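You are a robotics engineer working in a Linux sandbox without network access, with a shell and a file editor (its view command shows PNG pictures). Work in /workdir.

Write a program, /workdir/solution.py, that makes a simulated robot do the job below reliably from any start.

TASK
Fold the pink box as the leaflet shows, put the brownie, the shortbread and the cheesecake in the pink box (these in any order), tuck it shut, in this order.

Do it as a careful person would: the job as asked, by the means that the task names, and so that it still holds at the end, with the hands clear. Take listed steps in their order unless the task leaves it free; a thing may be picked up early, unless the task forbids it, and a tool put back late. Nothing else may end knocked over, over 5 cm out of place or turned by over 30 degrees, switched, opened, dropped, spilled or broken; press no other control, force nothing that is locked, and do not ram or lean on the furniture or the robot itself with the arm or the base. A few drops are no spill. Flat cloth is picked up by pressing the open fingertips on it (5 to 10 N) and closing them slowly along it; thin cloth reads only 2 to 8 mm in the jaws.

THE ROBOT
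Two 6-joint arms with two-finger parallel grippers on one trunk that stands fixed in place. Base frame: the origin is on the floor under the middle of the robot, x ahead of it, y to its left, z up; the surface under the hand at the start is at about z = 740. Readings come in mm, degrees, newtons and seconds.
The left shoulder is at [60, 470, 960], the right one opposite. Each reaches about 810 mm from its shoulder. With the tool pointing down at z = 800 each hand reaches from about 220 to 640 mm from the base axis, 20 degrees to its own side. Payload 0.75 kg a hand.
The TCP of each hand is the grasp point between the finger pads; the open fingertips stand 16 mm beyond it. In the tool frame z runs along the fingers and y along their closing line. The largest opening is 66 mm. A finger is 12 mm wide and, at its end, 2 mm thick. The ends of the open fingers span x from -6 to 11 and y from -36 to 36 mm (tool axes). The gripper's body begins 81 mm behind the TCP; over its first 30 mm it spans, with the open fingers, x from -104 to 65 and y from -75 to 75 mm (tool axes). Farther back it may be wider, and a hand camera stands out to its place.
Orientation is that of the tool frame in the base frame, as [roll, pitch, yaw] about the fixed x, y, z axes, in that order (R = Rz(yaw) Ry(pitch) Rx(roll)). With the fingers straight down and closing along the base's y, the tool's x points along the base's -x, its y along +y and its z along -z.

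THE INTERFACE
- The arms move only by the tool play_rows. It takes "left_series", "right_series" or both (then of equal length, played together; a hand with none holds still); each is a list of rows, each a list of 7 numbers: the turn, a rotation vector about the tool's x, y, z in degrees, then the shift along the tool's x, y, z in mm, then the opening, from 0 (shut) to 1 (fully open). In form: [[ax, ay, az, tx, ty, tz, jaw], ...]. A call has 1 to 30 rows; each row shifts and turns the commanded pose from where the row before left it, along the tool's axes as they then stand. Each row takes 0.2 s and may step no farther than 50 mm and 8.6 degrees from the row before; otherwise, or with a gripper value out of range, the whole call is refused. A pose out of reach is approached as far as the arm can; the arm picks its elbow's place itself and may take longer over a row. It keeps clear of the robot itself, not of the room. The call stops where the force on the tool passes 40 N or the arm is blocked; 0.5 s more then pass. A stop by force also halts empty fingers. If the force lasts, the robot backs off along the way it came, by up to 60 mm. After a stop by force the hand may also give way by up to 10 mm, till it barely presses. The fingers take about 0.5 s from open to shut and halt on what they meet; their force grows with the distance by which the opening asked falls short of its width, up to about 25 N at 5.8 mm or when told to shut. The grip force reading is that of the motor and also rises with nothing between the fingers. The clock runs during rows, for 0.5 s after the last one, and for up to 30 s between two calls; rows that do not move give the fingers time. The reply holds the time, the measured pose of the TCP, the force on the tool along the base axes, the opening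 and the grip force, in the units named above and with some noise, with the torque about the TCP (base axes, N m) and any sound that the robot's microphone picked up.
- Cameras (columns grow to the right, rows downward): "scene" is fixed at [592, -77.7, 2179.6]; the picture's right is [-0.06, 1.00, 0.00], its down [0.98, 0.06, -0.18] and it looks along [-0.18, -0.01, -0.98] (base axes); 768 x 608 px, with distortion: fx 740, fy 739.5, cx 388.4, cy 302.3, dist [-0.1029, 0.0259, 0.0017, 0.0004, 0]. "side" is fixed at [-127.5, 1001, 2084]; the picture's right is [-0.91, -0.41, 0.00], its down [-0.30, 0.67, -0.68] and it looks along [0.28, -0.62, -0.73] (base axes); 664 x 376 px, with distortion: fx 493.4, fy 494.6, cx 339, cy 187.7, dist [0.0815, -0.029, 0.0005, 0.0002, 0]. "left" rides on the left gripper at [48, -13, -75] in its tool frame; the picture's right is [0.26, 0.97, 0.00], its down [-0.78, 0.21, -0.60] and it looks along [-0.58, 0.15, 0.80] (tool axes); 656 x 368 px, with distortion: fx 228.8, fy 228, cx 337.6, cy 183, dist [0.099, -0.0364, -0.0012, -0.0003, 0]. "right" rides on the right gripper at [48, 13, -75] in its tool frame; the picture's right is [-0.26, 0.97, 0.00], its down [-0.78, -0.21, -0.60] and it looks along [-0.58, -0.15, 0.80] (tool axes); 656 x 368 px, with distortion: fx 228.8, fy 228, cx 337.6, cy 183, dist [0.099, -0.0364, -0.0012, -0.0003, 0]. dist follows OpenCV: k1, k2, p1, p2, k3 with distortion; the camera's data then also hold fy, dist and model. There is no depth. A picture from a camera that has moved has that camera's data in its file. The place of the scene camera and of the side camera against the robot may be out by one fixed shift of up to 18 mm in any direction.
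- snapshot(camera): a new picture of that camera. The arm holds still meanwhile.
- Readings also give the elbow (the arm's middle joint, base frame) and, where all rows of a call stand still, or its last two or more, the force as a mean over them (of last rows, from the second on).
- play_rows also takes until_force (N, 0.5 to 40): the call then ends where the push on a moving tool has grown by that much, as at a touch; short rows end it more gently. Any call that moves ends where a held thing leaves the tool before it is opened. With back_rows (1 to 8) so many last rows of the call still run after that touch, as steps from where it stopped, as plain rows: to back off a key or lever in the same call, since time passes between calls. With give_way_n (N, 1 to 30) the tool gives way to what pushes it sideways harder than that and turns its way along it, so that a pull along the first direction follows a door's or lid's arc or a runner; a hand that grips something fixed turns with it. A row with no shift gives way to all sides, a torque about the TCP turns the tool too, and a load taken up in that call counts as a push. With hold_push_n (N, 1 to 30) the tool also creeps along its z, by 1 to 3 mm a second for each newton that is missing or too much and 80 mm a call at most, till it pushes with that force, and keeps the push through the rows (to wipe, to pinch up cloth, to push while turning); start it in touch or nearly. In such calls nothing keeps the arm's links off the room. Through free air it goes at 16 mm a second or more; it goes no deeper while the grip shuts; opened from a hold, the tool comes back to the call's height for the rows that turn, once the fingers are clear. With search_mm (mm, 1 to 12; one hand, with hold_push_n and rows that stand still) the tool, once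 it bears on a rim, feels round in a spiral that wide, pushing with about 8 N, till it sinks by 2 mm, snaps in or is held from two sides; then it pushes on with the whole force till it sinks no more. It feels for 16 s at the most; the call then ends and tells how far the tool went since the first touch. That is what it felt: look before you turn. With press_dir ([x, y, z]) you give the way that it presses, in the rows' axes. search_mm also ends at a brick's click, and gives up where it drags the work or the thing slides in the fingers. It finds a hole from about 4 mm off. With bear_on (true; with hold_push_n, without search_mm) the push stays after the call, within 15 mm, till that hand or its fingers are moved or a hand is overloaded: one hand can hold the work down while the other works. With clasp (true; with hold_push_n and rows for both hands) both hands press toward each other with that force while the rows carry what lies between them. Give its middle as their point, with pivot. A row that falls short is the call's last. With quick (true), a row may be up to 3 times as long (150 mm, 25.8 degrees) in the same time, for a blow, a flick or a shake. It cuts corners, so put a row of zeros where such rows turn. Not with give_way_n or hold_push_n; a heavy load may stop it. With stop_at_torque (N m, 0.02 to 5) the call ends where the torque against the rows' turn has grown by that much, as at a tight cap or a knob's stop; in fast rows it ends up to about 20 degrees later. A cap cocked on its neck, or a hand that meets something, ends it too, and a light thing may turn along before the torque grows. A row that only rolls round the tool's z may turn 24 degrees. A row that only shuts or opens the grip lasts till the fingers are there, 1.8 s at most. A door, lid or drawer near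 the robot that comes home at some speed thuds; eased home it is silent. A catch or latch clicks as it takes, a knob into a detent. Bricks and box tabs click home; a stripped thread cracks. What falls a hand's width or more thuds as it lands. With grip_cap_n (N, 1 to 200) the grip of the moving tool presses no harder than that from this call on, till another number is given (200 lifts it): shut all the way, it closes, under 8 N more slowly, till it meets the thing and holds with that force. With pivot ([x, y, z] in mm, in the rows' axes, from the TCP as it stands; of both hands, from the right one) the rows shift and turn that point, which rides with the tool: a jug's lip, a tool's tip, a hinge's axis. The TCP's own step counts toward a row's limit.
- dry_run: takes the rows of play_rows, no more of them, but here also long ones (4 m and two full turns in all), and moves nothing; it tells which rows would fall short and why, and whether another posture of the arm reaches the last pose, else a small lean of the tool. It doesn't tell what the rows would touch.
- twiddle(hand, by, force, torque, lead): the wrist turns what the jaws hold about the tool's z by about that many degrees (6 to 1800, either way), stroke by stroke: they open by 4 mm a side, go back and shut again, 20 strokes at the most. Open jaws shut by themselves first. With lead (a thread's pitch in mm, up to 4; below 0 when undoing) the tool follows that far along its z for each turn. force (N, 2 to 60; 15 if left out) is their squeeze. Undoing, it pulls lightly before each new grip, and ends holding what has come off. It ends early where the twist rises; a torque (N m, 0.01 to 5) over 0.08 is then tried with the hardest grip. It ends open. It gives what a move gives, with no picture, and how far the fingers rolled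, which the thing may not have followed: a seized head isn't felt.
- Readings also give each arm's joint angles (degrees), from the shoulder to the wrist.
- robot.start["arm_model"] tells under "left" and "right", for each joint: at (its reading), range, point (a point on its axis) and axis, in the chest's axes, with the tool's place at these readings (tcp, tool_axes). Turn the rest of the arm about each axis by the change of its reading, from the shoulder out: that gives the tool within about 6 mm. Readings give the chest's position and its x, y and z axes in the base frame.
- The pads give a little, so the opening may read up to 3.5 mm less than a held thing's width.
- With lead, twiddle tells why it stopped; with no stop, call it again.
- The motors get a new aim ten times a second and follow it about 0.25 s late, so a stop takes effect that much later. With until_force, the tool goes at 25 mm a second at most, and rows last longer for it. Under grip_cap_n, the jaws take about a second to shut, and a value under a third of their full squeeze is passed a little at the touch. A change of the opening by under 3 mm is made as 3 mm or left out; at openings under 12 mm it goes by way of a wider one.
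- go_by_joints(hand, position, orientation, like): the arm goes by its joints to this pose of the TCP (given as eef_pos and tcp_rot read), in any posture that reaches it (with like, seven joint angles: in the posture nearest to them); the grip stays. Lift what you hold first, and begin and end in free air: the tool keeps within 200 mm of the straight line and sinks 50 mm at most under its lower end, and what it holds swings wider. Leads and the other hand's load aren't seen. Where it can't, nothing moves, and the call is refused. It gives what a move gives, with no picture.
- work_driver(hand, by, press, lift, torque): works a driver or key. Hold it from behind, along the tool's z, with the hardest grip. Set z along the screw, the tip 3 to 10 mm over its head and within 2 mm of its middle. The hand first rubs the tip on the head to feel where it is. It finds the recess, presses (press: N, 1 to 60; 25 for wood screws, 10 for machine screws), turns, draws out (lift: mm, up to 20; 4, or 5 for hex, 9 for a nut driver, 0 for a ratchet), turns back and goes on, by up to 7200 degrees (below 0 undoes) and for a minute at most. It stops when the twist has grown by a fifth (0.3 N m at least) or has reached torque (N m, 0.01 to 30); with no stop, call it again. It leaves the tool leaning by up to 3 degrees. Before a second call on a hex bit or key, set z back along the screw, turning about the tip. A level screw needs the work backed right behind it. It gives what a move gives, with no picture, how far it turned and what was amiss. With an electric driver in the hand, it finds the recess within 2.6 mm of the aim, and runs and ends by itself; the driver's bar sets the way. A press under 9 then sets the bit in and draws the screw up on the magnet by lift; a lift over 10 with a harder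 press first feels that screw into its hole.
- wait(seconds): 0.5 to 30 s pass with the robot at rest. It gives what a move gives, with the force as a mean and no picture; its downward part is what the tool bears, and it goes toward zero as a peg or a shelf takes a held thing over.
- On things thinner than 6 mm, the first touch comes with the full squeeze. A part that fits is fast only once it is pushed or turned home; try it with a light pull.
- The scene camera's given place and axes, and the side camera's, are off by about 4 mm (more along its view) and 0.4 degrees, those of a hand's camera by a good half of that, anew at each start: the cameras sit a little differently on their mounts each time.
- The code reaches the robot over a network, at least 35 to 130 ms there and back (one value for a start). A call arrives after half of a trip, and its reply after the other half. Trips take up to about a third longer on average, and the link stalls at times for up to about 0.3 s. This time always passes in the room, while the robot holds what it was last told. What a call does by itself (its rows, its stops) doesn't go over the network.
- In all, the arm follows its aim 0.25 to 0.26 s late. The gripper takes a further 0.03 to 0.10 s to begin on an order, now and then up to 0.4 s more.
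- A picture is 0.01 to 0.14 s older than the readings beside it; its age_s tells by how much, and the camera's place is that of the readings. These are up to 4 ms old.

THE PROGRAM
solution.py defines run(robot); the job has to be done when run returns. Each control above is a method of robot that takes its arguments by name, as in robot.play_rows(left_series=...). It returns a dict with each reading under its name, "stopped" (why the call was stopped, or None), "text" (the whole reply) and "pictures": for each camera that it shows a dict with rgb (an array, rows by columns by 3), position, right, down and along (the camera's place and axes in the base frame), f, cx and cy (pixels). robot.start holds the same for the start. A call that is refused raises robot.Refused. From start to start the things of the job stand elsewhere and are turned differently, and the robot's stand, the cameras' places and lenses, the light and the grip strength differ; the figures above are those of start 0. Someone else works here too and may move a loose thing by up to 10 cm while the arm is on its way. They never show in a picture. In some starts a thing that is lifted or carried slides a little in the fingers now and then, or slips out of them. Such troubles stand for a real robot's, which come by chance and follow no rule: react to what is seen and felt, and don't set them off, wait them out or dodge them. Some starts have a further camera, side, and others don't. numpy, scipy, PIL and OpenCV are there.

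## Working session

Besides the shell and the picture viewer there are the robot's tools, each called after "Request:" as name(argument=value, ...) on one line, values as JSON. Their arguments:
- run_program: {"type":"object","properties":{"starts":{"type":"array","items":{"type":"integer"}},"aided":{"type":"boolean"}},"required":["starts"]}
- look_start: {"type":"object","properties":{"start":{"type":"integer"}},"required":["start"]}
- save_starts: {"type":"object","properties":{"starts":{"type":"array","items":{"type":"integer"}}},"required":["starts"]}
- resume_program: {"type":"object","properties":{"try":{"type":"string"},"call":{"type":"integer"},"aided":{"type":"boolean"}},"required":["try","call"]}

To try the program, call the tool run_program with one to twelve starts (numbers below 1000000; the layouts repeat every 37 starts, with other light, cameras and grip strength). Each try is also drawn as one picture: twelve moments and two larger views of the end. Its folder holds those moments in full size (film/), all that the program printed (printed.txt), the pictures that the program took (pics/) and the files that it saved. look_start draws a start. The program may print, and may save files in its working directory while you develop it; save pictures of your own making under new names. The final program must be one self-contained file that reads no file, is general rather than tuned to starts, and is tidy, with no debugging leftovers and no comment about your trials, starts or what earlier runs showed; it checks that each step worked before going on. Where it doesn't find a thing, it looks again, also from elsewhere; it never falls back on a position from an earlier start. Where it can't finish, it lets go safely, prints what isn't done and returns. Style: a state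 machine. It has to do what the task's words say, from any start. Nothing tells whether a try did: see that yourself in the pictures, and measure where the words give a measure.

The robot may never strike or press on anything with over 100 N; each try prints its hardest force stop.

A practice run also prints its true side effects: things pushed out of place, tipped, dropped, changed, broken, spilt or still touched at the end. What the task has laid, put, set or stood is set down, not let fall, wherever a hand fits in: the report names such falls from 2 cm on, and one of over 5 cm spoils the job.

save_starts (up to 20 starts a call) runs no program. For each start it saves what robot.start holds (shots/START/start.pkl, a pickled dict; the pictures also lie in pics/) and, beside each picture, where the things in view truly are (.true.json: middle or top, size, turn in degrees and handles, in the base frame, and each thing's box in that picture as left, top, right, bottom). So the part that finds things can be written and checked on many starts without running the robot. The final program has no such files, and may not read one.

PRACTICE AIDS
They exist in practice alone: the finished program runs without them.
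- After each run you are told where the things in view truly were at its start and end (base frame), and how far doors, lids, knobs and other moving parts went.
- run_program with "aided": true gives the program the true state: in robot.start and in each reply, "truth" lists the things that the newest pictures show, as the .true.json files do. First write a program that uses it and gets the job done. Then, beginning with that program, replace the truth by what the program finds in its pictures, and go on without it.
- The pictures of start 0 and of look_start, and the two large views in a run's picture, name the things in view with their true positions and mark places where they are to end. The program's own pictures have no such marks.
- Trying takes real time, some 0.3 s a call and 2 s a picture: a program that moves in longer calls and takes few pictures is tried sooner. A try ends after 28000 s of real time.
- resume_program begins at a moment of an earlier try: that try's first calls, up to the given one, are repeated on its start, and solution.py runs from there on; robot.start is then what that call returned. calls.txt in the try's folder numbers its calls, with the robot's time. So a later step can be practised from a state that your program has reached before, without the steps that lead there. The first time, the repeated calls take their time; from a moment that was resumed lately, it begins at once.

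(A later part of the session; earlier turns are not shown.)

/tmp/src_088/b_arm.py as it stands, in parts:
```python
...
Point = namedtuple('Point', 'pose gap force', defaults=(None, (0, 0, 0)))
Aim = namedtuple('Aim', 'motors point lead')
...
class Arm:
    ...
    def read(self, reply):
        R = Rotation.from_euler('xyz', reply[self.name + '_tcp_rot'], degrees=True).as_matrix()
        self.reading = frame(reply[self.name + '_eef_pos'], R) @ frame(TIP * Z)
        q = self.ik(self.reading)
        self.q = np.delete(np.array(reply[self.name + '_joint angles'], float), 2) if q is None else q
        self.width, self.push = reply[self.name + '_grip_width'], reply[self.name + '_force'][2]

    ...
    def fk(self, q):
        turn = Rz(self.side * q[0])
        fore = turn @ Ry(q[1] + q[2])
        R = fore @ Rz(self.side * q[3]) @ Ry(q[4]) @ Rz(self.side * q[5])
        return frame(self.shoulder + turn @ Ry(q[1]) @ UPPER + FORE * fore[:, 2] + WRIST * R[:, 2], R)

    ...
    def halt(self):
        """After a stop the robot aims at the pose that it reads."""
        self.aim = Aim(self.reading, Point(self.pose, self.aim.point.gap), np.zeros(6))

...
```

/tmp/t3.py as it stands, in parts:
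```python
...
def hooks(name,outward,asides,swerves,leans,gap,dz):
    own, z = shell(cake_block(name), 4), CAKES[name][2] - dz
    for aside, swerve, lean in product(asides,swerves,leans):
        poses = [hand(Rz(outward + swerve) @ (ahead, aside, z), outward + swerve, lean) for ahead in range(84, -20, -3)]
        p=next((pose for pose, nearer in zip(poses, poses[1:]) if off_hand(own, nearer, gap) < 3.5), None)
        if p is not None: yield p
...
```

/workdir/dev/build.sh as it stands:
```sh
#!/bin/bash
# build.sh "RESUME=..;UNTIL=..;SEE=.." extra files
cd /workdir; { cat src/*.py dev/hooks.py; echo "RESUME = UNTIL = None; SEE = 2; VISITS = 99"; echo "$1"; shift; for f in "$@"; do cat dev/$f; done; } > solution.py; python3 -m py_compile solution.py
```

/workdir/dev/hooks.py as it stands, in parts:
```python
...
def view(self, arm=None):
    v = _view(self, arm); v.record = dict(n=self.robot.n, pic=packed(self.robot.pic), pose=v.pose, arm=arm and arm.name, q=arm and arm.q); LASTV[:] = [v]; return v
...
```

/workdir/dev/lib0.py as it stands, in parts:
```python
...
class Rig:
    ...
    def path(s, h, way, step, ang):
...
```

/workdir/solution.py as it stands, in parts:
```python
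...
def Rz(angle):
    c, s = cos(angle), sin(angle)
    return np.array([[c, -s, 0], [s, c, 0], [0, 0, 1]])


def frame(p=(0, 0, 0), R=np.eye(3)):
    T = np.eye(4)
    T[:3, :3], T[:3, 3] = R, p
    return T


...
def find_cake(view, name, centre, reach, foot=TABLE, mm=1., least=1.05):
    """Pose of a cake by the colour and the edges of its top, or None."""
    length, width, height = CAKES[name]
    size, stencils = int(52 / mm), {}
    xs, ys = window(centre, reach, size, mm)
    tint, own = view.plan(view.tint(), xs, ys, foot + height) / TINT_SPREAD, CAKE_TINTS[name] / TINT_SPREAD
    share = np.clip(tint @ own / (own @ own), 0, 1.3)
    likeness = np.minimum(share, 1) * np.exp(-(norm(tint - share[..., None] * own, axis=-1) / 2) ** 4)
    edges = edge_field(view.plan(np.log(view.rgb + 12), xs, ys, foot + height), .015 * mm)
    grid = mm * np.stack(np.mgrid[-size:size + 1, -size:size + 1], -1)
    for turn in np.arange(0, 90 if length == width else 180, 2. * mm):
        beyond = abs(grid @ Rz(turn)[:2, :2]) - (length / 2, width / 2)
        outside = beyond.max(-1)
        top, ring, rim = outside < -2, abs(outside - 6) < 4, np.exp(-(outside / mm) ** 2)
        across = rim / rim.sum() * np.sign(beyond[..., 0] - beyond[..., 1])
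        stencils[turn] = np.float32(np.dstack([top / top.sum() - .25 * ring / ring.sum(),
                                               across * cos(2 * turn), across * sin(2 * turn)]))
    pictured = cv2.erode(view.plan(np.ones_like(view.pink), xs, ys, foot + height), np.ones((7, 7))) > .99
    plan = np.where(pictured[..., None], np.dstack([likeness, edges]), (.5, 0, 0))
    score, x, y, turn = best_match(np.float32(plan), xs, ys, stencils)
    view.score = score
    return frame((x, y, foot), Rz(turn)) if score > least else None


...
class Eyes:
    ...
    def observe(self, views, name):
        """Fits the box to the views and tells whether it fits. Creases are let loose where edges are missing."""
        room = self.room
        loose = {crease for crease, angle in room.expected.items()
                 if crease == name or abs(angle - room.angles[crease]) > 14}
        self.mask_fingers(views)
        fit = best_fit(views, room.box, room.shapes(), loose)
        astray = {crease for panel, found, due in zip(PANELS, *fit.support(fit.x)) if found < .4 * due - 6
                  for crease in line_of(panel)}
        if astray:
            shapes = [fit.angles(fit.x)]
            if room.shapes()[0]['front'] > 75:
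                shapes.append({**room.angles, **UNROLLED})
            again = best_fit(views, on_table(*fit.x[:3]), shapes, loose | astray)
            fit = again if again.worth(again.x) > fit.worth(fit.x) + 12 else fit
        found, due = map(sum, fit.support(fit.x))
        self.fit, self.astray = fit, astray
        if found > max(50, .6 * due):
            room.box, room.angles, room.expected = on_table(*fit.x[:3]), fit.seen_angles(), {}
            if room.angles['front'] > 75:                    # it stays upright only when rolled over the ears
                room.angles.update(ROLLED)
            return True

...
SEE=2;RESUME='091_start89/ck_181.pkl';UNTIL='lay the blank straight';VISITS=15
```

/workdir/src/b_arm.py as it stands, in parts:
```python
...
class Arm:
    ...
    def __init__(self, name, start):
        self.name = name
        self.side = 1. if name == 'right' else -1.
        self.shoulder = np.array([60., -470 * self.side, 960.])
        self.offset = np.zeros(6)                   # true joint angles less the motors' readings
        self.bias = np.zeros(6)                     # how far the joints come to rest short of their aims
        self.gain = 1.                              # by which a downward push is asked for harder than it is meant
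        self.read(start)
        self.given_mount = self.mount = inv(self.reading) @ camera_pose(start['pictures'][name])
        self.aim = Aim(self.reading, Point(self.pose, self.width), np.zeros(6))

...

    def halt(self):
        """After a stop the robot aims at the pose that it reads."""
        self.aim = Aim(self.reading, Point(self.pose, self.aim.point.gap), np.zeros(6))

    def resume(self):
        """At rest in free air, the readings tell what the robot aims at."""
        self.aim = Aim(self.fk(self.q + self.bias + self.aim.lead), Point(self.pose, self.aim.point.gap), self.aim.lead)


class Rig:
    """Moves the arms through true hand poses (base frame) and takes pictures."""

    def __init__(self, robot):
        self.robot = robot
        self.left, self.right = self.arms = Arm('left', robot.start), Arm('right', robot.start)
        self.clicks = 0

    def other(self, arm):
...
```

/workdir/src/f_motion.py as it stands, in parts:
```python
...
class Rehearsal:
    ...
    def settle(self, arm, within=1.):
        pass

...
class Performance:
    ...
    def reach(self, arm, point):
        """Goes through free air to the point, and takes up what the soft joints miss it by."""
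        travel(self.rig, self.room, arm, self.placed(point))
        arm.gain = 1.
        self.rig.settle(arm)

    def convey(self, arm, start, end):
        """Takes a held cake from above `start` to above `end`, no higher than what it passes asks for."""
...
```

```bash
cd /workdir; python3 - <<'EOF'
import sys; sys.path.insert(0,'dev'); from ed import *
cut(B,"    def halt(self):","class Rig:",'''    def halt(self):
        """After a stop the robot aims at about the pose that it reads."""
        self.aim, self.halted = Aim(self.reading, Point(self.pose, self.aim.point.gap), np.zeros(6)), True

    def resume(self):
        """At rest in free air, the readings tell what the robot has aimed at since a stop."""
        if self.halted:
            _, point, lead = self.aim
            self.aim, self.halted = Aim(self.fk(self.q + self.bias + lead), Point(self.pose, point.gap), lead), False


''')
sub(B,"        self.read(start)\n        self.given","        self.halted = False\n        self.read(start)\n        self.given")
sub(F,"        arm.gain = 1.\n        self.rig.settle(arm)\n","        arm.gain = 1.\n        self.rig.settle(arm)\n        self.rig.settle(arm, within=3)\n")
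EOF
grep -c "slipped out of the fingers" runs/0[6-9]*/dbg.txt | grep -v ":0"; grep -h "width" runs/08[6-8]*/dbg.txt runs/091*/dbg.txt | awk '{d=$2-$3; if (d>1||d<-1) print}' | head; grep -h '!!' runs/08[6-8]*/dbg.txt runs/091*/dbg.txt | sed 's/.*\[//' | cut -c1-70 | sed 's/[0-9]\+/N/g' | sort | uniq -c | sort -rn | head -12; cat src/a_geometry.py | head -60; cat src/c_box.py | head -75
```

```text
runs/082_start24/dbg.txt:5
runs/083_start16/dbg.txt:3
runs/083_start3/dbg.txt:2
runs/084_start16/dbg.txt:1
runs/085_start16/dbg.txt:1
runs/087_start16/dbg.txt:1
runs/087_start17/dbg.txt:1
runs/095_start89/dbg.txt:1
    width 33.1 35.1
    width 40.7 0.0
    width 38.6 0.0
    width 44.5 46.0
    width 43.7 45.2
    width 40.9 36.7
     29 'heard: click, click']
     26 'the right forearm leant on something, up to N N']
      6 'the right upper arm leant on something, up to N N']
      3 'stopped in row N (right hand): the force on the tool passed its limit
      1 'heard: thud']
"""Folds the pink box as the leaflet shows, puts the three cakes in it and tucks it shut.

The job is a state machine (class Job). Each state looks at the work, does one stroke on it and looks again;
it is left only when the pictures show that its step is done. Units: mm, degrees, newtons, seconds.
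"""
import re
from collections import Counter, namedtuple
from functools import partial
from itertools import product

import cv2
import numpy as np
from scipy.optimize import least_squares
from scipy.spatial.transform import Rotation

TABLE = 740.


class Trouble(Exception):
    """A stroke could not be finished."""


# ------------------------------------------------------------------------------------------------ geometry
inv, norm = np.linalg.inv, np.linalg.norm
X, Y, Z = np.eye(3)


def cos(angle):
    return np.cos(np.radians(angle))


def sin(angle):
    return np.sin(np.radians(angle))


def polar(length, angle):
    return length * np.array([cos(angle), sin(angle)])


def heading(vector):
    return np.degrees(np.arctan2(vector[1], vector[0]))


def wrap(angle, period=360.):
    return (angle + period / 2) % period - period / 2


def unit(vector):
    return vector / (norm(vector, axis=-1, keepdims=True) + 1e-12)


def sweep(start, end, step):
    """Values from start to end, both included, at most `step` apart."""
    return np.linspace(start, end, int(np.ceil(abs(end - start) / step)) + 1)


def rotm(degrees):
    return cv2.Rodrigues(np.radians(degrees, dtype=float))[0]




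# ------------------------------------------------------------------------------------------------ the things
# Box frame: origin under the middle of the base, u (x) toward the front wall, v (y) across, z up. The box is
# worked with its front toward the left arm, so that the side at +v is the one near the robot.
CARD = 3.
WALL, RIM, INNER, LID = 51.1, 6.7, 48.9, 183.3          # from crease to crease, or to the free edge
CAKES = {'cheesecake': (65., 42., 23.), 'shortbread': (65., 40., 19.), 'brownie': (50., 50., 22.)}


class Panel:
    """A flat piece of the blank. It turns up about a crease through `pivot`, from which it lies toward `out`."""

    def __init__(self, parent, pivot, out, outline):
        self.parent, self.pivot, self.out = parent, np.r_[pivot, CARD / 2], np.r_[out, 0.]
        outline = np.array(outline, np.float32)
        self.outline = (outline if cv2.contourArea(outline, True) > 0 else outline[::-1]).astype(float)
        self.face = np.insert(self.outline, 2, CARD / 2, 1)
        self.width = ((self.outline - pivot) @ out).max()
        spots = product(*map(partial(sweep, step=12), self.outline.min(0), self.outline.max(0)))
        self.points = np.array([(*spot, CARD / 2) for spot in spots if cv2.pointPolygonTest(outline, spot, True) > -3])

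    def hinge(self, angle):
        R = rotm(angle * np.array([self.out[1], -self.out[0], 0]))
        return frame(self.pivot - R @ self.pivot, R)


def cut_blank():
    def mirrored(*half):
        return list(half) + [(u, -v) for u, v in half[::-1]]

    panels = {
        'base': Panel(None, (0, 0), (0, 0), mirrored((96.6, 91.5), (-96.6, 91.5))),
        'front': Panel('base', (96.6, 0), (1, 0), mirrored((147.7, 92), (96.6, 92))),
        'rim': Panel('front', (147.7, 0), (1, 0), mirrored((154.4, 88.5), (147.7, 88.5))),
        'inner': Panel('rim', (154.4, 0), (1, 0), mirrored((203.3, 86), (154.4, 88.5))),
        'back': Panel('base', (-96.6, 0), (-1, 0), mirrored((-96.6, 92), (-147.7, 92))),
        'lid': Panel('back', (-147.7, 0), (-1, 0), mirrored((-147.7, 87.2), (-331, 87.2))),
        'flap': Panel('lid', (-331, 0), (-1, 0), mirrored((-331, 83), (-374.5, 70.5)))}
    side = np.array([(93.2, 91.5), (93.2, 142.7), (-93.2, 142.7), (-93.2, 91.5)])
    wing = np.array([(-155, 87.2), (-156, 95), (-162, 105), (-178, 118), (-202, 130.5), (-308, 130.5), (-325, 87.2)])
    ear = np.array([(93.2, 94.5), (152.3, 94.5), (152.3, 131), (132.5, 141), (93.2, 141)])
    for name, v in (('far', -1), ('near', 1)):
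        panels[name + ' side'] = Panel('base', (0, 91.5 * v), (0, v), side * (1, v))
        panels[name + ' wing'] = Panel('lid', (0, 87.2 * v), (0, v), wing * (1, v))
        for end, u in (('front', 1), ('back', -1)):
            panels['%s %s ear' % (name, end)] = Panel(name + ' side', (93.2 * u, 0), (u, 0), ear * (u, v))
    return panels


PANELS = cut_blank()
CREASES = list(PANELS)[1:]
ROLLED = {'front': 90, 'rim': 80, 'inner': 99, 'near front ear': 90, 'far front ear': 90}       # the finished front
UNROLLED = {'front': 56, 'rim': 12, 'inner': 98, 'near front ear': 85, 'far front ear': 85}     # and sprung open again


def unfolded(angles):
    """Where each panel lies in the box frame, for these crease angles."""
    poses = {}
    for name, panel in PANELS.items():
        poses[name] = poses[panel.parent] @ panel.hinge(angles.get(name, 0.)) if panel.parent else np.eye(4)
    return poses


def card_points(angles):
    return np.vstack([apply(pose, PANELS[name].points) for name, pose in unfolded(angles).items()])


def cake_block(name):
    length, width, height = CAKES[name]
    return (-length / 2, length / 2), (-width / 2, width / 2), (0, height)


class Room:
    """What is known of the box, of the cakes and of what the hands must keep clear of."""
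```

```bash
cd /workdir; grep -c "leant" runs/0[5-9]*/dbg.txt | grep -v ":0"; f=$(grep -l leant runs/08[6-8]*/dbg.txt runs/091*/dbg.txt | head -1); grep -B4 -m3 leant $f | cut -c1-170; grep -c "thud" runs/08*/dbg.txt runs/09*/dbg.txt | grep -v ":0"; grep -B6 -A8 "width 40.7 0.0\|width 38.6 0.0" runs/087*/dbg.txt | cut -c1-170
```

```text
runs/088_start42/dbg.txt:8
runs/088_start43/dbg.txt:24
    look 153 near side [ 330. -190.   95.] NS=0 
  > 153 352s carry right far side -40 1.0 0 [ 460. -200.   90.] margin 37
    look 167 near side [ 460. -199.   90.] NS=0 
  > 167 378s prise near side -55 -1 0 margin 58
   !! 185 ['the right upper arm leant on something, up to 19 N']
   !! 187 ['the right upper arm leant on something, up to 10 N']
    look 189 near side [ 366. -330.    6.] NS=22 ERR [108.  120.3  84.1] NS=-22 q0.09/394 NOFIT
   !! 190 ['the right forearm leant on something, up to 7 N']
runs/088_start42/dbg.txt:1
runs/087_start16/dbg.txt-    sees 70 cheesecake False 1.19 true None
runs/087_start16/dbg.txt-Trouble the cheesecake is no longer there
runs/087_start16/dbg.txt-  > 74 154s move_cake left cheesecake 66.0 [615.  98.  48.] margin 11
runs/087_start16/dbg.txt-    sees 79 cheesecake True 1.67 true None
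runs/087_start16/dbg.txt-    G 81 None 40.7 3.9 66.1 0.1
runs/087_start16/dbg.txt-    G 82 stopped in row 4 (left hand): the held thing left the tool; the commanded pose is now the measured one 23.9 0.0 66.1 0.0
runs/087_start16/dbg.txt:    width 40.7 0.0
runs/087_start16/dbg.txt-Trouble the cheesecake slipped out of the fingers
runs/087_start16/dbg.txt-  > 90 185s move_cake left shortbread 56.0 [376. 211.  20.] margin 45
runs/087_start16/dbg.txt-    sees 96 shortbread True 1.88 true None
runs/087_start16/dbg.txt-    G 98 None 33.8 3.6 66.1 0.1
runs/087_start16/dbg.txt-    width 33.8 33.8
runs/087_start16/dbg.txt-  > 104 211s move_cake left brownie 66.0 [341. 311.  32.] margin 48
runs/087_start16/dbg.txt-    sees 107 brownie True 1.51 true None
runs/087_start16/dbg.txt-    G 109 None 44.5 2.8 66.1 0.0
--
runs/087_start17/dbg.txt-    G 54 None 43.7 3.3 65.9 0.1
runs/087_start17/dbg.txt-    width 43.7 43.7
runs/087_start17/dbg.txt-  > 64 135s move_cake left cheesecake 66.0 [540. 210.  72.] margin 14
runs/087_start17/dbg.txt-    sees 70 cheesecake True 1.71 true None
runs/087_start17/dbg.txt-    G 72 None 38.6 3.2 65.9 0.0
runs/087_start17/dbg.txt-    G 73 stopped in row 18 (left hand): the held thing left the tool; the commanded pose is now the measured one 10.1 0.1 65.9 0.1
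runs/087_start17/dbg.txt:    width 38.6 0.0
runs/087_start17/dbg.txt-Trouble the cheesecake slipped out of the fingers
runs/087_start17/dbg.txt-  > 82 170s move_cake left cheesecake 58.0 [573. 188.  77.] margin 21
runs/087_start17/dbg.txt-    sees 88 cheesecake True 1.50 true None
runs/087_start17/dbg.txt-    G 90 None 39.0 1.8 65.9 0.2
runs/087_start17/dbg.txt-    width 39.0 39.0
runs/087_start17/dbg.txt-  > 97 201s move_cake left shortbread 56.0 [442. 209. 104.] margin 36
runs/087_start17/dbg.txt-    sees 102 shortbread True 1.45 true None
runs/087_start17/dbg.txt-    G 104 None 35.1 2.7 65.9 0.0
```

```bash
cd /workdir; python3 - <<'EOF'
import sys; sys.path.insert(0,'dev'); from ed import *
sub(D,"    view.score = score\n","")
sub(E,"        self.fit, self.astray = fit, astray\n","")
open('dev/build.sh','w').write('''#!/bin/bash
# build.sh "RESUME=..;UNTIL=..;SEE=.." extra files
cd /workdir; { cat src/*.py | sed 's/^    return frame((x, y, foot), Rz(turn)) if score/    view.score = score\\n&/; s/^        if found > max(50, .6 \\* due)/        self.fit, self.astray = fit, astray\\n&/'; cat dev/hooks.py; echo "RESUME = UNTIL = None; SEE = 2; VISITS = 99"; echo "$1"; shift; for f in "$@"; do cat dev/$f; done; } > solution.py; python3 -m py_compile solution.py
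''')
EOF
dev/build.sh "SEE=2"; grep -n "view.score = score\|self.fit, self.astray = " solution.py; cp -r src /tmp/src_096
```

```text
624:    view.score = score
1036:        self.fit, self.astray = fit, astray
```

Request:
run_program(starts=[92,93,94,95,96,97,98,99,63,64,67,68], aided=true)

```text
start 92: the program ran to its end; ended at 2412 s after 966 calls; force stops 0; side effects: none; picture: runs/096_start92/film.png
truly, at the start (base frame, mm): pink box middle [335.0, -12.0, 741.0], turned -178.0 degrees; brownie middle [355.0, 224.0, 751.0], turned -164.0 degrees; pink box inside top [335.0, -14.0, 743.0], turned -178.0 degrees; shortbread middle [318.0, 339.0, 749.0], turned 163.0 degrees; cheesecake middle [488.0, 273.0, 751.0], turned -134.0 degrees; pink box right side middle [218.0, -16.0, 741.0], turned to 0.0 degrees (shut 90.0, open 0.0); pink box front wall middle [331.0, 110.0, 741.0], turned to -0.0 degrees (shut 90.0, open 0.0); pink box right front ear middle [214.0, 106.0, 741.0], turned to -0.0 degrees (shut 90.0, open 0.0); pink box wall top middle [330.0, 139.0, 741.0], turned to -0.0 degrees (shut 90.0, open 0.0); pink box back wall middle [339.0, -135.0, 741.0], turned to -0.0 degrees (shut 90.0, open 0.0); pink box right back ear middle [222.0, -138.0, 741.0], turned to 0.0 degrees (shut 90.0, open 0.0); pink box left side middle [452.0, -8.0, 741.0], turned to 0.0 degrees (shut 90.0, open 0.0); pink box inner wall middle [329.0, 167.0, 741.0], turned to 0.0 degrees (shut 90.0, open 0.0); pink box left front ear middle [447.0, 114.0, 741.0], turned to -0.0 degrees (shut 90.0, open 0.0); pink box left back ear middle [456.0, -130.0, 741.0], turned to 0.0 degrees (shut 90.0, open 0.0); pink box lid middle [343.0, -251.0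, 741.0], turned to 0.0 degrees (shut 90.0, open 0.0)
truly, at the end (base frame, mm): pink box middle [370.0, 18.0, 741.0], turned 178.0 degrees; brownie middle [364.0, -13.0, 754.0], turned -91.0 degrees; pink box inside top [370.0, 16.0, 743.0], turned 178.0 degrees; shortbread middle [333.0, 56.0, 752.0], turned 178.0 degrees; cheesecake middle [412.0, 53.0, 754.0], turned -2.0 degrees; pink box wall top middle [372.0, 112.0, 793.0], turned to 79.7 degrees (shut 90.0, open 0.0); pink box right front ear middle [310.0, 113.0, 767.0], turned to 89.6 degrees (shut 90.0, open 0.0); pink box front wall middle [373.0, 115.0, 767.0], turned to 89.5 degrees (shut 90.0, open 0.0)
truly, parts that move: pink box right side turns from 90 (shut) to 0 (open) degrees: 0 at the start, 0 to 138.7 on the way, 89.2 at the end; pink box front wall turns from 90 (shut) to 0 (open) degrees: -0 at the start, -0.2 to 90.5 on the way, 89.5 at the end; pink box right front ear turns from 90 (shut) to 0 (open) degrees: -0 at the start, -6.1 to 138.4 on the way, 89.6 at the end; pink box wall top turns from 90 (shut) to 0 (open) degrees: -0 at the start, -0 to 81.1 on the way, 79.7 at the end; pink box back wall turns from 90 (shut) to 0 (open) degrees: -0 at the start, -0.9 to 90.5 on the way, 89.5 at the end; pink box right back ear turns from 90 (shut) to 0 (open) degrees: 0 at the start, -6.3 to 150.9 on the way, 89.6 at the end; pink box left side turns from 90 (shut) to 0 (open) degrees: 0 at the start, 0 to 136.7 on the way, 89.2 at the end; pink box inner wall turns from 90 (shut) to 0 (open) degrees: 0 at the start, 0 to 127.3 on the way, 99.3 at the end
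END None troubles 0 visits 1 1 1 1 4 4 3 2 2 2 4 3 5 3 5 3 2 3 3 2 2 4 calls 966 sim 2412 real 1155 cpu 83

start 93: the program ran to its end; ended at 2755 s after 1164 calls; force stops 0; side effects: none; picture: runs/096_start93/film.png
truly, at the start (base frame, mm): pink box middle [428.0, -98.0, 741.0], turned 160.0 degrees; brownie middle [341.0, 161.0, 751.0], turned -139.0 degrees; pink box inside top [428.0, -99.0, 743.0], turned 160.0 degrees; shortbread middle [436.0, 242.0, 749.0], turned -33.0 degrees; cheesecake middle [550.0, 225.0, 751.0], turned 126.0 degrees; pink box right side middle [318.0, -57.0, 741.0], turned to 0.0 degrees (shut 90.0, open 0.0); pink box right back ear middle [276.0, -171.0, 741.0], turned to 0.0 degrees (shut 90.0, open 0.0); pink box back wall middle [385.0, -212.0, 741.0], turned to -0.0 degrees (shut 90.0, open 0.0); pink box right front ear middle [361.0, 58.0, 741.0], turned to -0.0 degrees (shut 90.0, open 0.0); pink box front wall middle [471.0, 17.0, 741.0], turned to -0.0 degrees (shut 90.0, open 0.0); pink box wall top middle [481.0, 44.0, 741.0], turned to -0.0 degrees (shut 90.0, open 0.0); pink box left side middle [538.0, -139.0, 741.0], turned to 0.0 degrees (shut 90.0, open 0.0); pink box right lid wing middle [243.0, -288.0, 741.0], turned to 0.0 degrees (shut 90.0, open 0.0); pink box lid middle [345.0, -322.0, 741.0], turned to 0.0 degrees (shut 90.0, open 0.0); pink box left back ear middle [495.0, -253.0, 741.0], turned to 0.0 degrees (shut 90.0, open 0.0); pink box inner wall middle [491.0, 71.0, 741.0], turned to 0.0 degrees (shut 90.0, open 0.0)
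truly, at the end (base frame, mm): pink box middle [363.0, 17.0, 741.0], turned 180.0 degrees; brownie middle [354.0, -12.0, 754.0], turned -90.0 degrees; pink box inside top [363.0, 16.0, 743.0], turned 180.0 degrees; pink box wall top middle [363.0, 111.0, 793.0], turned to 80.3 degrees (shut 90.0, open 0.0); pink box right front ear middle [301.0, 111.0, 767.0], turned to 89.6 degrees (shut 90.0, open 0.0); pink box front wall middle [363.0, 114.0, 767.0], turned to 89.5 degrees (shut 90.0, open 0.0)
truly, parts that move: pink box right side turns from 90 (shut) to 0 (open) degrees: 0 at the start, 0 to 137.9 on the way, 89.2 at the end; pink box right back ear turns from 90 (shut) to 0 (open) degrees: 0 at the start, -5.1 to 151.3 on the way, 89.7 at the end; pink box back wall turns from 90 (shut) to 0 (open) degrees: -0 at the start, -1.3 to 90.5 on the way, 90.1 at the end; pink box right front ear turns from 90 (shut) to 0 (open) degrees: -0 at the start, -4.9 to 138.8 on the way, 89.6 at the end; pink box front wall turns from 90 (shut) to 0 (open) degrees: -0 at the start, -0.9 to 90.5 on the way, 89.5 at the end; pink box wall top turns from 90 (shut) to 0 (open) degrees: -0 at the start, -0 to 81.5 on the way, 80.3 at the end; pink box left side turns from 90 (shut) to 0 (open) degrees: 0 at the start, 0 to 137.7 on the way, 89.2 at the end; pink box right lid wing turns from 90 (shut) to 0 (open) degrees: 0 at the start, 0 to 156.8 on the way, 92.6 at the end
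END None troubles 0 visits 1 1 2 4 5 4 3 2 2 2 5 3 6 5 5 3 2 3 3 2 2 4 calls 1164 sim 2755 real 1409 cpu 101

start 94: the program ran to its end; ended at 2755 s after 1126 calls; force stops 0; side effects: none; picture: runs/096_start94/film.png
truly, at the start (base frame, mm): pink box middle [427.0, -208.0, 741.0], turned 162.0 degrees; brownie middle [444.0, 113.0, 751.0], turned -29.0 degrees; pink box inside top [426.0, -209.0, 743.0], turned 162.0 degrees; shortbread middle [297.0, 31.0, 749.0], turned 141.0 degrees; cheesecake middle [563.0, 104.0, 751.0], turned -177.0 degrees; pink box left back ear middle [499.0, -360.0, 741.0], turned to 0.0 degrees (shut 90.0, open 0.0); pink box back wall middle [388.0, -324.0, 741.0], turned to -0.0 degrees (shut 90.0, open 0.0); pink box left side middle [538.0, -245.0, 741.0], turned to 0.0 degrees (shut 90.0, open 0.0); pink box left lid wing middle [452.0, -472.0, 741.0], turned to 0.0 degrees (shut 90.0, open 0.0); pink box lid middle [351.0, -435.0, 741.0], turned to 0.0 degrees (shut 90.0, open 0.0); pink box right back ear middle [277.0, -286.0, 741.0], turned to 0.0 degrees (shut 90.0, open 0.0); pink box right side middle [316.0, -171.0, 741.0], turned to 0.0 degrees (shut 90.0, open 0.0); pink box left front ear middle [577.0, -128.0, 741.0], turned to -0.0 degrees (shut 90.0, open 0.0); pink box front wall middle [465.0, -92.0, 741.0], turned to -0.0 degrees (shut 90.0, open 0.0); pink box right front ear middle [354.0, -55.0, 741.0], turned to -0.0 degrees (shut 90.0, open 0.0); pink box right lid wing middle [249.0, -404.0, 741.0], turned to 0.0 degrees (shut 90.0, open 0.0)
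truly, at the end (base frame, mm): pink box middle [371.0, 16.0, 741.0], turned 178.0 degrees; brownie middle [362.0, -14.0, 754.0], turned -2.0 degrees; pink box inside top [371.0, 14.0, 743.0], turned 178.0 degrees; shortbread middle [337.0, 50.0, 752.0], turned 178.0 degrees; cheesecake middle [411.0, 49.0, 754.0], turned -2.0 degrees; pink box wall top middle [374.0, 110.0, 793.0], turned to 80.1 degrees (shut 90.0, open 0.0); pink box right front ear middle [311.0, 111.0, 768.0], turned to 89.6 degrees (shut 90.0, open 0.0)
truly, parts that move: pink box left back ear turns from 90 (shut) to 0 (open) degrees: 0 at the start, -4.5 to 151.4 on the way, 89.5 at the end; pink box back wall turns from 90 (shut) to 0 (open) degrees: -0 at the start, -0.9 to 90.5 on the way, 87.3 at the end; pink box left side turns from 90 (shut) to 0 (open) degrees: 0 at the start, 0 to 137.6 on the way, 88.9 at the end; pink box left lid wing turns from 90 (shut) to 0 (open) degrees: 0 at the start, 0 to 156.8 on the way, 92.5 at the end; pink box lid turns from 90 (shut) to 0 (open) degrees: 0 at the start, -1.5 to 89.7 on the way, 89.7 at the end; pink box right back ear turns from 90 (shut) to 0 (open) degrees: 0 at the start, -3.5 to 150.4 on the way, 89.5 at the end; pink box right side turns from 90 (shut) to 0 (open) degrees: 0 at the start, 0 to 136.9 on the way, 88.9 at the end; pink box left front ear turns from 90 (shut) to 0 (open) degrees: -0 at the start, -4.3 to 141.4 on the way, 89.6 at the end
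END None troubles 0 visits 1 1 4 4 5 4 3 2 2 2 5 3 6 4 5 3 2 3 3 2 2 3 calls 1126 sim 2755 real 1420 cpu 98

start 95: the program ran to its end; ended at 2757 s after 1096 calls; force stops 0; side effects: none; picture: runs/096_start95/film.png
truly, at the start (base frame, mm): pink box middle [341.0, -211.0, 741.0], turned -174.0 degrees; brownie middle [301.0, 158.0, 751.0], turned -27.0 degrees; pink box inside top [341.0, -213.0, 743.0], turned -174.0 degrees; shortbread middle [457.0, 109.0, 749.0], turned -127.0 degrees; cheesecake middle [294.0, 50.0, 751.0], turned 129.0 degrees; pink box left side middle [458.0, -199.0, 741.0], turned to 0.0 degrees (shut 90.0, open 0.0); pink box inner wall middle [323.0, -32.0, 741.0], turned to 0.0 degrees (shut 90.0, open 0.0); pink box left back ear middle [470.0, -321.0, 741.0], turned to 0.0 degrees (shut 90.0, open 0.0); pink box back wall middle [353.0, -333.0, 741.0], turned to -0.0 degrees (shut 90.0, open 0.0); pink box wall top middle [326.0, -61.0, 741.0], turned to -0.0 degrees (shut 90.0, open 0.0); pink box front wall middle [329.0, -89.0, 741.0], turned to -0.0 degrees (shut 90.0, open 0.0); pink box left front ear middle [446.0, -78.0, 741.0], turned to -0.0 degrees (shut 90.0, open 0.0); pink box right side middle [225.0, -223.0, 741.0], turned to 0.0 degrees (shut 90.0, open 0.0); pink box right back ear middle [237.0, -344.0, 741.0], turned to 0.0 degrees (shut 90.0, open 0.0); pink box lid middle [365.0, -449.0, 741.0], turned to 0.0 degrees (shut 90.0, open 0.0); pink box left lid wing middle [472.0, -442.0, 741.0], turned to 0.0 degrees (shut 90.0, open 0.0)
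truly, at the end (base frame, mm): pink box middle [369.0, 23.0, 741.0], turned 179.0 degrees; brownie middle [361.0, -5.0, 754.0], turned 89.0 degrees; pink box inside top [369.0, 21.0, 743.0], turned 179.0 degrees; shortbread middle [331.0, 58.0, 752.0], turned -2.0 degrees; cheesecake middle [411.0, 55.0, 754.0], turned 179.0 degrees; brass vane wheel middle [624.0, 630.0, 805.0], turned -90.0 degrees; pink box wall top middle [371.0, 116.0, 793.0], turned to 80.6 degrees (shut 90.0, open 0.0); pink box right front ear middle [308.0, 117.0, 767.0], turned to 89.6 degrees (shut 90.0, open 0.0)
truly, parts that move: pink box left side turns from 90 (shut) to 0 (open) degrees: 0 at the start, 0 to 137.9 on the way, 89.2 at the end; pink box inner wall turns from 90 (shut) to 0 (open) degrees: 0 at the start, 0 to 124.5 on the way, 98.5 at the end; pink box left back ear turns from 90 (shut) to 0 (open) degrees: 0 at the start, -5.1 to 153.9 on the way, 89.7 at the end; pink box back wall turns from 90 (shut) to 0 (open) degrees: -0 at the start, -1.2 to 90.5 on the way, 90.1 at the end; pink box wall top turns from 90 (shut) to 0 (open) degrees: -0 at the start, -0 to 81.7 on the way, 80.6 at the end; pink box front wall turns from 90 (shut) to 0 (open) degrees: -0 at the start, -1 to 90.6 on the way, 89.5 at the end; pink box left front ear turns from 90 (shut) to 0 (open) degrees: -0 at the start, -4.9 to 140 on the way, 89.6 at the end; pink box right side turns from 90 (shut) to 0 (open) degrees: 0 at the start, 0 to 137.4 on the way, 89.2 at the end
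END None troubles 1 visits 1 1 4 1 4 4 3 2 2 2 5 3 6 3 5 3 2 3 4 2 2 5 calls 1096 sim 2757 real 1505 cpu 138

start 96: the program ran to its end; ended at 2669 s after 1102 calls; force stops 0; side effects: none; picture: runs/096_start96/film.png
truly, at the start (base frame, mm): pink box middle [393.0, -294.0, 741.0], turned -176.0 degrees; brownie middle [288.0, -6.0, 751.0], turned -168.0 degrees; pink box inside top [393.0, -295.0, 743.0], turned -176.0 degrees; shortbread middle [388.0, 91.0, 749.0], turned 141.0 degrees; cheesecake middle [461.0, 10.0, 751.0], turned 18.0 degrees; pink box right side middle [276.0, -303.0, 741.0], turned to 0.0 degrees (shut 90.0, open 0.0); pink box back wall middle [402.0, -415.0, 741.0], turned to -0.0 degrees (shut 90.0, open 0.0); pink box front wall middle [384.0, -172.0, 741.0], turned to -0.0 degrees (shut 90.0, open 0.0); pink box left side middle [510.0, -285.0, 741.0], turned to 0.0 degrees (shut 90.0, open 0.0); pink box right back ear middle [286.0, -424.0, 741.0], turned to 0.0 degrees (shut 90.0, open 0.0); pink box wall top middle [381.0, -143.0, 741.0], turned to -0.0 degrees (shut 90.0, open 0.0); pink box right front ear middle [267.0, -180.0, 741.0], turned to -0.0 degrees (shut 90.0, open 0.0); pink box left back ear middle [519.0, -406.0, 741.0], turned to 0.0 degrees (shut 90.0, open 0.0); pink box left front ear middle [500.0, -162.0, 741.0], turned to -0.0 degrees (shut 90.0, open 0.0); pink box inner wall middle [379.0, -115.0, 741.0], turned to 0.0 degrees (shut 90.0, open 0.0); pink box lid middle [411.0, -532.0, 741.0], turned to 0.0 degrees (shut 90.0, open 0.0)
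truly, at the end (base frame, mm): pink box middle [374.0, 22.0, 741.0], turned 179.0 degrees; brownie middle [368.0, -9.0, 754.0], turned -91.0 degrees; pink box inside top [374.0, 21.0, 743.0], turned 179.0 degrees; shortbread middle [338.0, 58.0, 752.0], turned 178.0 degrees; cheesecake middle [414.0, 55.0, 754.0], turned 179.0 degrees; brass vane wheel middle [624.0, 630.0, 805.0], turned -90.0 degrees; pink box wall top middle [376.0, 116.0, 793.0], turned to 80.9 degrees (shut 90.0, open 0.0); pink box right front ear middle [313.0, 117.0, 767.0], turned to 89.6 degrees (shut 90.0, open 0.0); pink box front wall middle [376.0, 119.0, 767.0], turned to 89.5 degrees (shut 90.0, open 0.0); chime parts board middle [586.0, 685.0, 786.0], turned -90.0 degrees
truly, parts that move: pink box right side turns from 90 (shut) to 0 (open) degrees: 0 at the start, 0 to 136.9 on the way, 89.2 at the end; pink box back wall turns from 90 (shut) to 0 (open) degrees: -0 at the start, -1.1 to 90.5 on the way, 87.1 at the end; pink box front wall turns from 90 (shut) to 0 (open) degrees: -0 at the start, -0.2 to 90.5 on the way, 89.5 at the end; pink box left side turns from 90 (shut) to 0 (open) degrees: 0 at the start, 0 to 137 on the way, 89.2 at the end; pink box right back ear turns from 90 (shut) to 0 (open) degrees: 0 at the start, -3.5 to 151.5 on the way, 89.4 at the end; pink box wall top turns from 90 (shut) to 0 (open) degrees: -0 at the start, -0 to 82.9 on the way, 80.9 at the end; pink box right front ear turns from 90 (shut) to 0 (open) degrees: -0 at the start, -3.4 to 139.5 on the way, 89.6 at the end; pink box left back ear turns from 90 (shut) to 0 (open) degrees: 0 at the start, -3.7 to 151.3 on the way, 89.4 at the end
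END None troubles 1 visits 1 1 4 1 6 4 3 2 2 2 5 3 6 4 5 3 2 3 3 2 2 4 calls 1102 sim 2669 real 1450 cpu 138

start 97: the program ran to its end; ended at 2463 s after 992 calls; force stops 0; side effects: none; picture: runs/096_start97/film.png
truly, at the start (base frame, mm): pink box middle [396.0, -62.0, 741.0], turned 178.0 degrees; brownie middle [436.0, 206.0, 751.0], turned -148.0 degrees; pink box inside top [396.0, -64.0, 743.0], turned 178.0 degrees; shortbread middle [308.0, 267.0, 749.0], turned -5.0 degrees; cheesecake middle [529.0, 270.0, 751.0], turned 179.0 degrees; pink box right side middle [279.0, -57.0, 741.0], turned to 0.0 degrees (shut 90.0, open 0.0); pink box right front ear middle [284.0, 65.0, 741.0], turned to -0.0 degrees (shut 90.0, open 0.0); pink box right back ear middle [274.0, -179.0, 741.0], turned to 0.0 degrees (shut 90.0, open 0.0); pink box front wall middle [401.0, 60.0, 741.0], turned to -0.0 degrees (shut 90.0, open 0.0); pink box back wall middle [391.0, -184.0, 741.0], turned to -0.0 degrees (shut 90.0, open 0.0); pink box wall top middle [402.0, 89.0, 741.0], turned to -0.0 degrees (shut 90.0, open 0.0); pink box inner wall middle [404.0, 117.0, 741.0], turned to 0.0 degrees (shut 90.0, open 0.0); pink box left side middle [513.0, -67.0, 741.0], turned to 0.0 degrees (shut 90.0, open 0.0); pink box right lid wing middle [279.0, -300.0, 741.0], turned to 0.0 degrees (shut 90.0, open 0.0); pink box left front ear middle [518.0, 55.0, 741.0], turned to -0.0 degrees (shut 90.0, open 0.0); pink box left back ear middle [508.0, -189.0, 741.0], turned to 0.0 degrees (shut 90.0, open 0.0)
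truly, at the end (base frame, mm): pink box middle [369.0, 22.0, 741.0], turned 179.0 degrees; brownie middle [363.0, -8.0, 754.0], turned -91.0 degrees; pink box inside top [369.0, 20.0, 743.0], turned 179.0 degrees; shortbread middle [330.0, 58.0, 752.0], turned -1.0 degrees; cheesecake middle [411.0, 56.0, 754.0], turned -1.0 degrees; pink box wall top middle [370.0, 115.0, 793.0], turned to 79.9 degrees (shut 90.0, open 0.0); pink box right front ear middle [308.0, 116.0, 767.0], turned to 89.6 degrees (shut 90.0, open 0.0); pink box front wall middle [370.0, 119.0, 767.0], turned to 89.5 degrees (shut 90.0, open 0.0)
truly, parts that move: pink box right side turns from 90 (shut) to 0 (open) degrees: 0 at the start, 0 to 138.3 on the way, 89.1 at the end; pink box right front ear turns from 90 (shut) to 0 (open) degrees: -0 at the start, -5.4 to 138.7 on the way, 89.6 at the end; pink box right back ear turns from 90 (shut) to 0 (open) degrees: 0 at the start, -5.6 to 153.9 on the way, 89.6 at the end; pink box front wall turns from 90 (shut) to 0 (open) degrees: -0 at the start, -0.2 to 90.5 on the way, 89.5 at the end; pink box back wall turns from 90 (shut) to 0 (open) degrees: -0 at the start, -0.9 to 90.5 on the way, 89.9 at the end; pink box wall top turns from 90 (shut) to 0 (open) degrees: -0 at the start, -0 to 81 on the way, 79.9 at the end; pink box inner wall turns from 90 (shut) to 0 (open) degrees: 0 at the start, -0.1 to 125.6 on the way, 99.2 at the end; pink box left side turns from 90 (shut) to 0 (open) degrees: 0 at the start, 0 to 137.3 on the way, 89.1 at the end
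END None troubles 0 visits 1 1 1 1 5 4 3 2 2 2 5 3 6 4 5 3 2 3 3 2 2 3 calls 992 sim 2463 real 1211 cpu 90

start 98: the program ran to its end; ended at 3065 s after 1242 calls; force stops 0; side effects: none; picture: runs/096_start98/film.png
truly, at the start (base frame, mm): pink box middle [457.0, -237.0, 741.0], turned -144.0 degrees; brownie middle [321.0, 41.0, 751.0], turned 72.0 degrees; pink box inside top [458.0, -239.0, 743.0], turned -144.0 degrees; shortbread middle [521.0, 11.0, 749.0], turned 103.0 degrees; cheesecake middle [510.0, 158.0, 751.0], turned -140.0 degrees; pink box inner wall middle [350.0, -93.0, 741.0], turned to 0.0 degrees (shut 90.0, open 0.0); pink box wall top middle [367.0, -116.0, 741.0], turned to -0.0 degrees (shut 90.0, open 0.0); pink box left front ear middle [478.0, -69.0, 741.0], turned to -0.0 degrees (shut 90.0, open 0.0); pink box right front ear middle [290.0, -208.0, 741.0], turned to -0.0 degrees (shut 90.0, open 0.0); pink box front wall middle [384.0, -139.0, 741.0], turned to -0.0 degrees (shut 90.0, open 0.0); pink box right side middle [362.0, -307.0, 741.0], turned to 0.0 degrees (shut 90.0, open 0.0); pink box left side middle [551.0, -168.0, 741.0], turned to 0.0 degrees (shut 90.0, open 0.0); pink box right back ear middle [435.0, -405.0, 741.0], turned to 0.0 degrees (shut 90.0, open 0.0); pink box back wall middle [529.0, -336.0, 741.0], turned to -0.0 degrees (shut 90.0, open 0.0); pink box left back ear middle [623.0, -266.0, 741.0], turned to 0.0 degrees (shut 90.0, open 0.0)
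truly, at the end (base frame, mm): pink box middle [367.0, 14.0, 741.0], turned 178.0 degrees; brownie middle [360.0, -13.0, 754.0], turned 178.0 degrees; pink box inside top [367.0, 12.0, 743.0], turned 178.0 degrees; shortbread middle [332.0, 49.0, 752.0], turned 178.0 degrees; cheesecake middle [409.0, 45.0, 754.0], turned -2.0 degrees; brass vane wheel middle [624.0, 580.0, 805.0], turned -90.0 degrees; steel bell bracket middle [509.0, 700.0, 779.0], turned -90.0 degrees; pink box wall top middle [370.0, 108.0, 793.0], turned to 78.7 degrees (shut 90.0, open 0.0); pink box right front ear middle [308.0, 110.0, 768.0], turned to 89.6 degrees (shut 90.0, open 0.0); chime parts board middle [586.0, 635.0, 786.0], turned -90.0 degrees; pink box front wall middle [370.0, 111.0, 767.0], turned to 89.6 degrees (shut 90.0, open 0.0); pink box lid flap middle [370.0, 100.0, 781.0], turned to 92.0 degrees (shut 90.0, open 0.0); pink box inner wall middle [370.0, 104.0, 769.0], turned to 100.3 degrees (shut 90.0, open 0.0)
truly, parts that move: pink box inner wall turns from 90 (shut) to 0 (open) degrees: 0 at the start, 0 to 124.7 on the way, 100.3 at the end; pink box wall top turns from 90 (shut) to 0 (open) degrees: -0 at the start, -0 to 79.9 on the way, 78.7 at the end; pink box left front ear turns from 90 (shut) to 0 (open) degrees: -0 at the start, -4.5 to 134.2 on the way, 89.6 at the end; pink box right front ear turns from 90 (shut) to 0 (open) degrees: -0 at the start, -4.7 to 137.3 on the way, 89.6 at the end; pink box front wall turns from 90 (shut) to 0 (open) degrees: -0 at the start, -0.2 to 90.6 on the way, 89.6 at the end; pink box right side turns from 90 (shut) to 0 (open) degrees: 0 at the start, 0 to 137.8 on the way, 89 at the end; pink box left side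 turns from 90 (shut) to 0 (open) degrees: 0 at the start, 0 to 137.6 on the way, 88.9 at the end; pink box right back ear turns from 90 (shut) to 0 (open) degrees: 0 at the start, -4.9 to 153.2 on the way, 89.6 at the end
END None troubles 2 visits 1 1 4 6 5 4 3 2 2 2 5 3 8 4 5 3 2 3 3 2 2 3 calls 1242 sim 3065 real 1528 cpu 144

start 99: the program ran to its end; ended at 889 s after 441 calls; force stops 1, the hardest at 40 N; side effects: treat box is still touched; treat box left dust is still touched; treat box right side is still touched; picture: runs/096_start99/film.png
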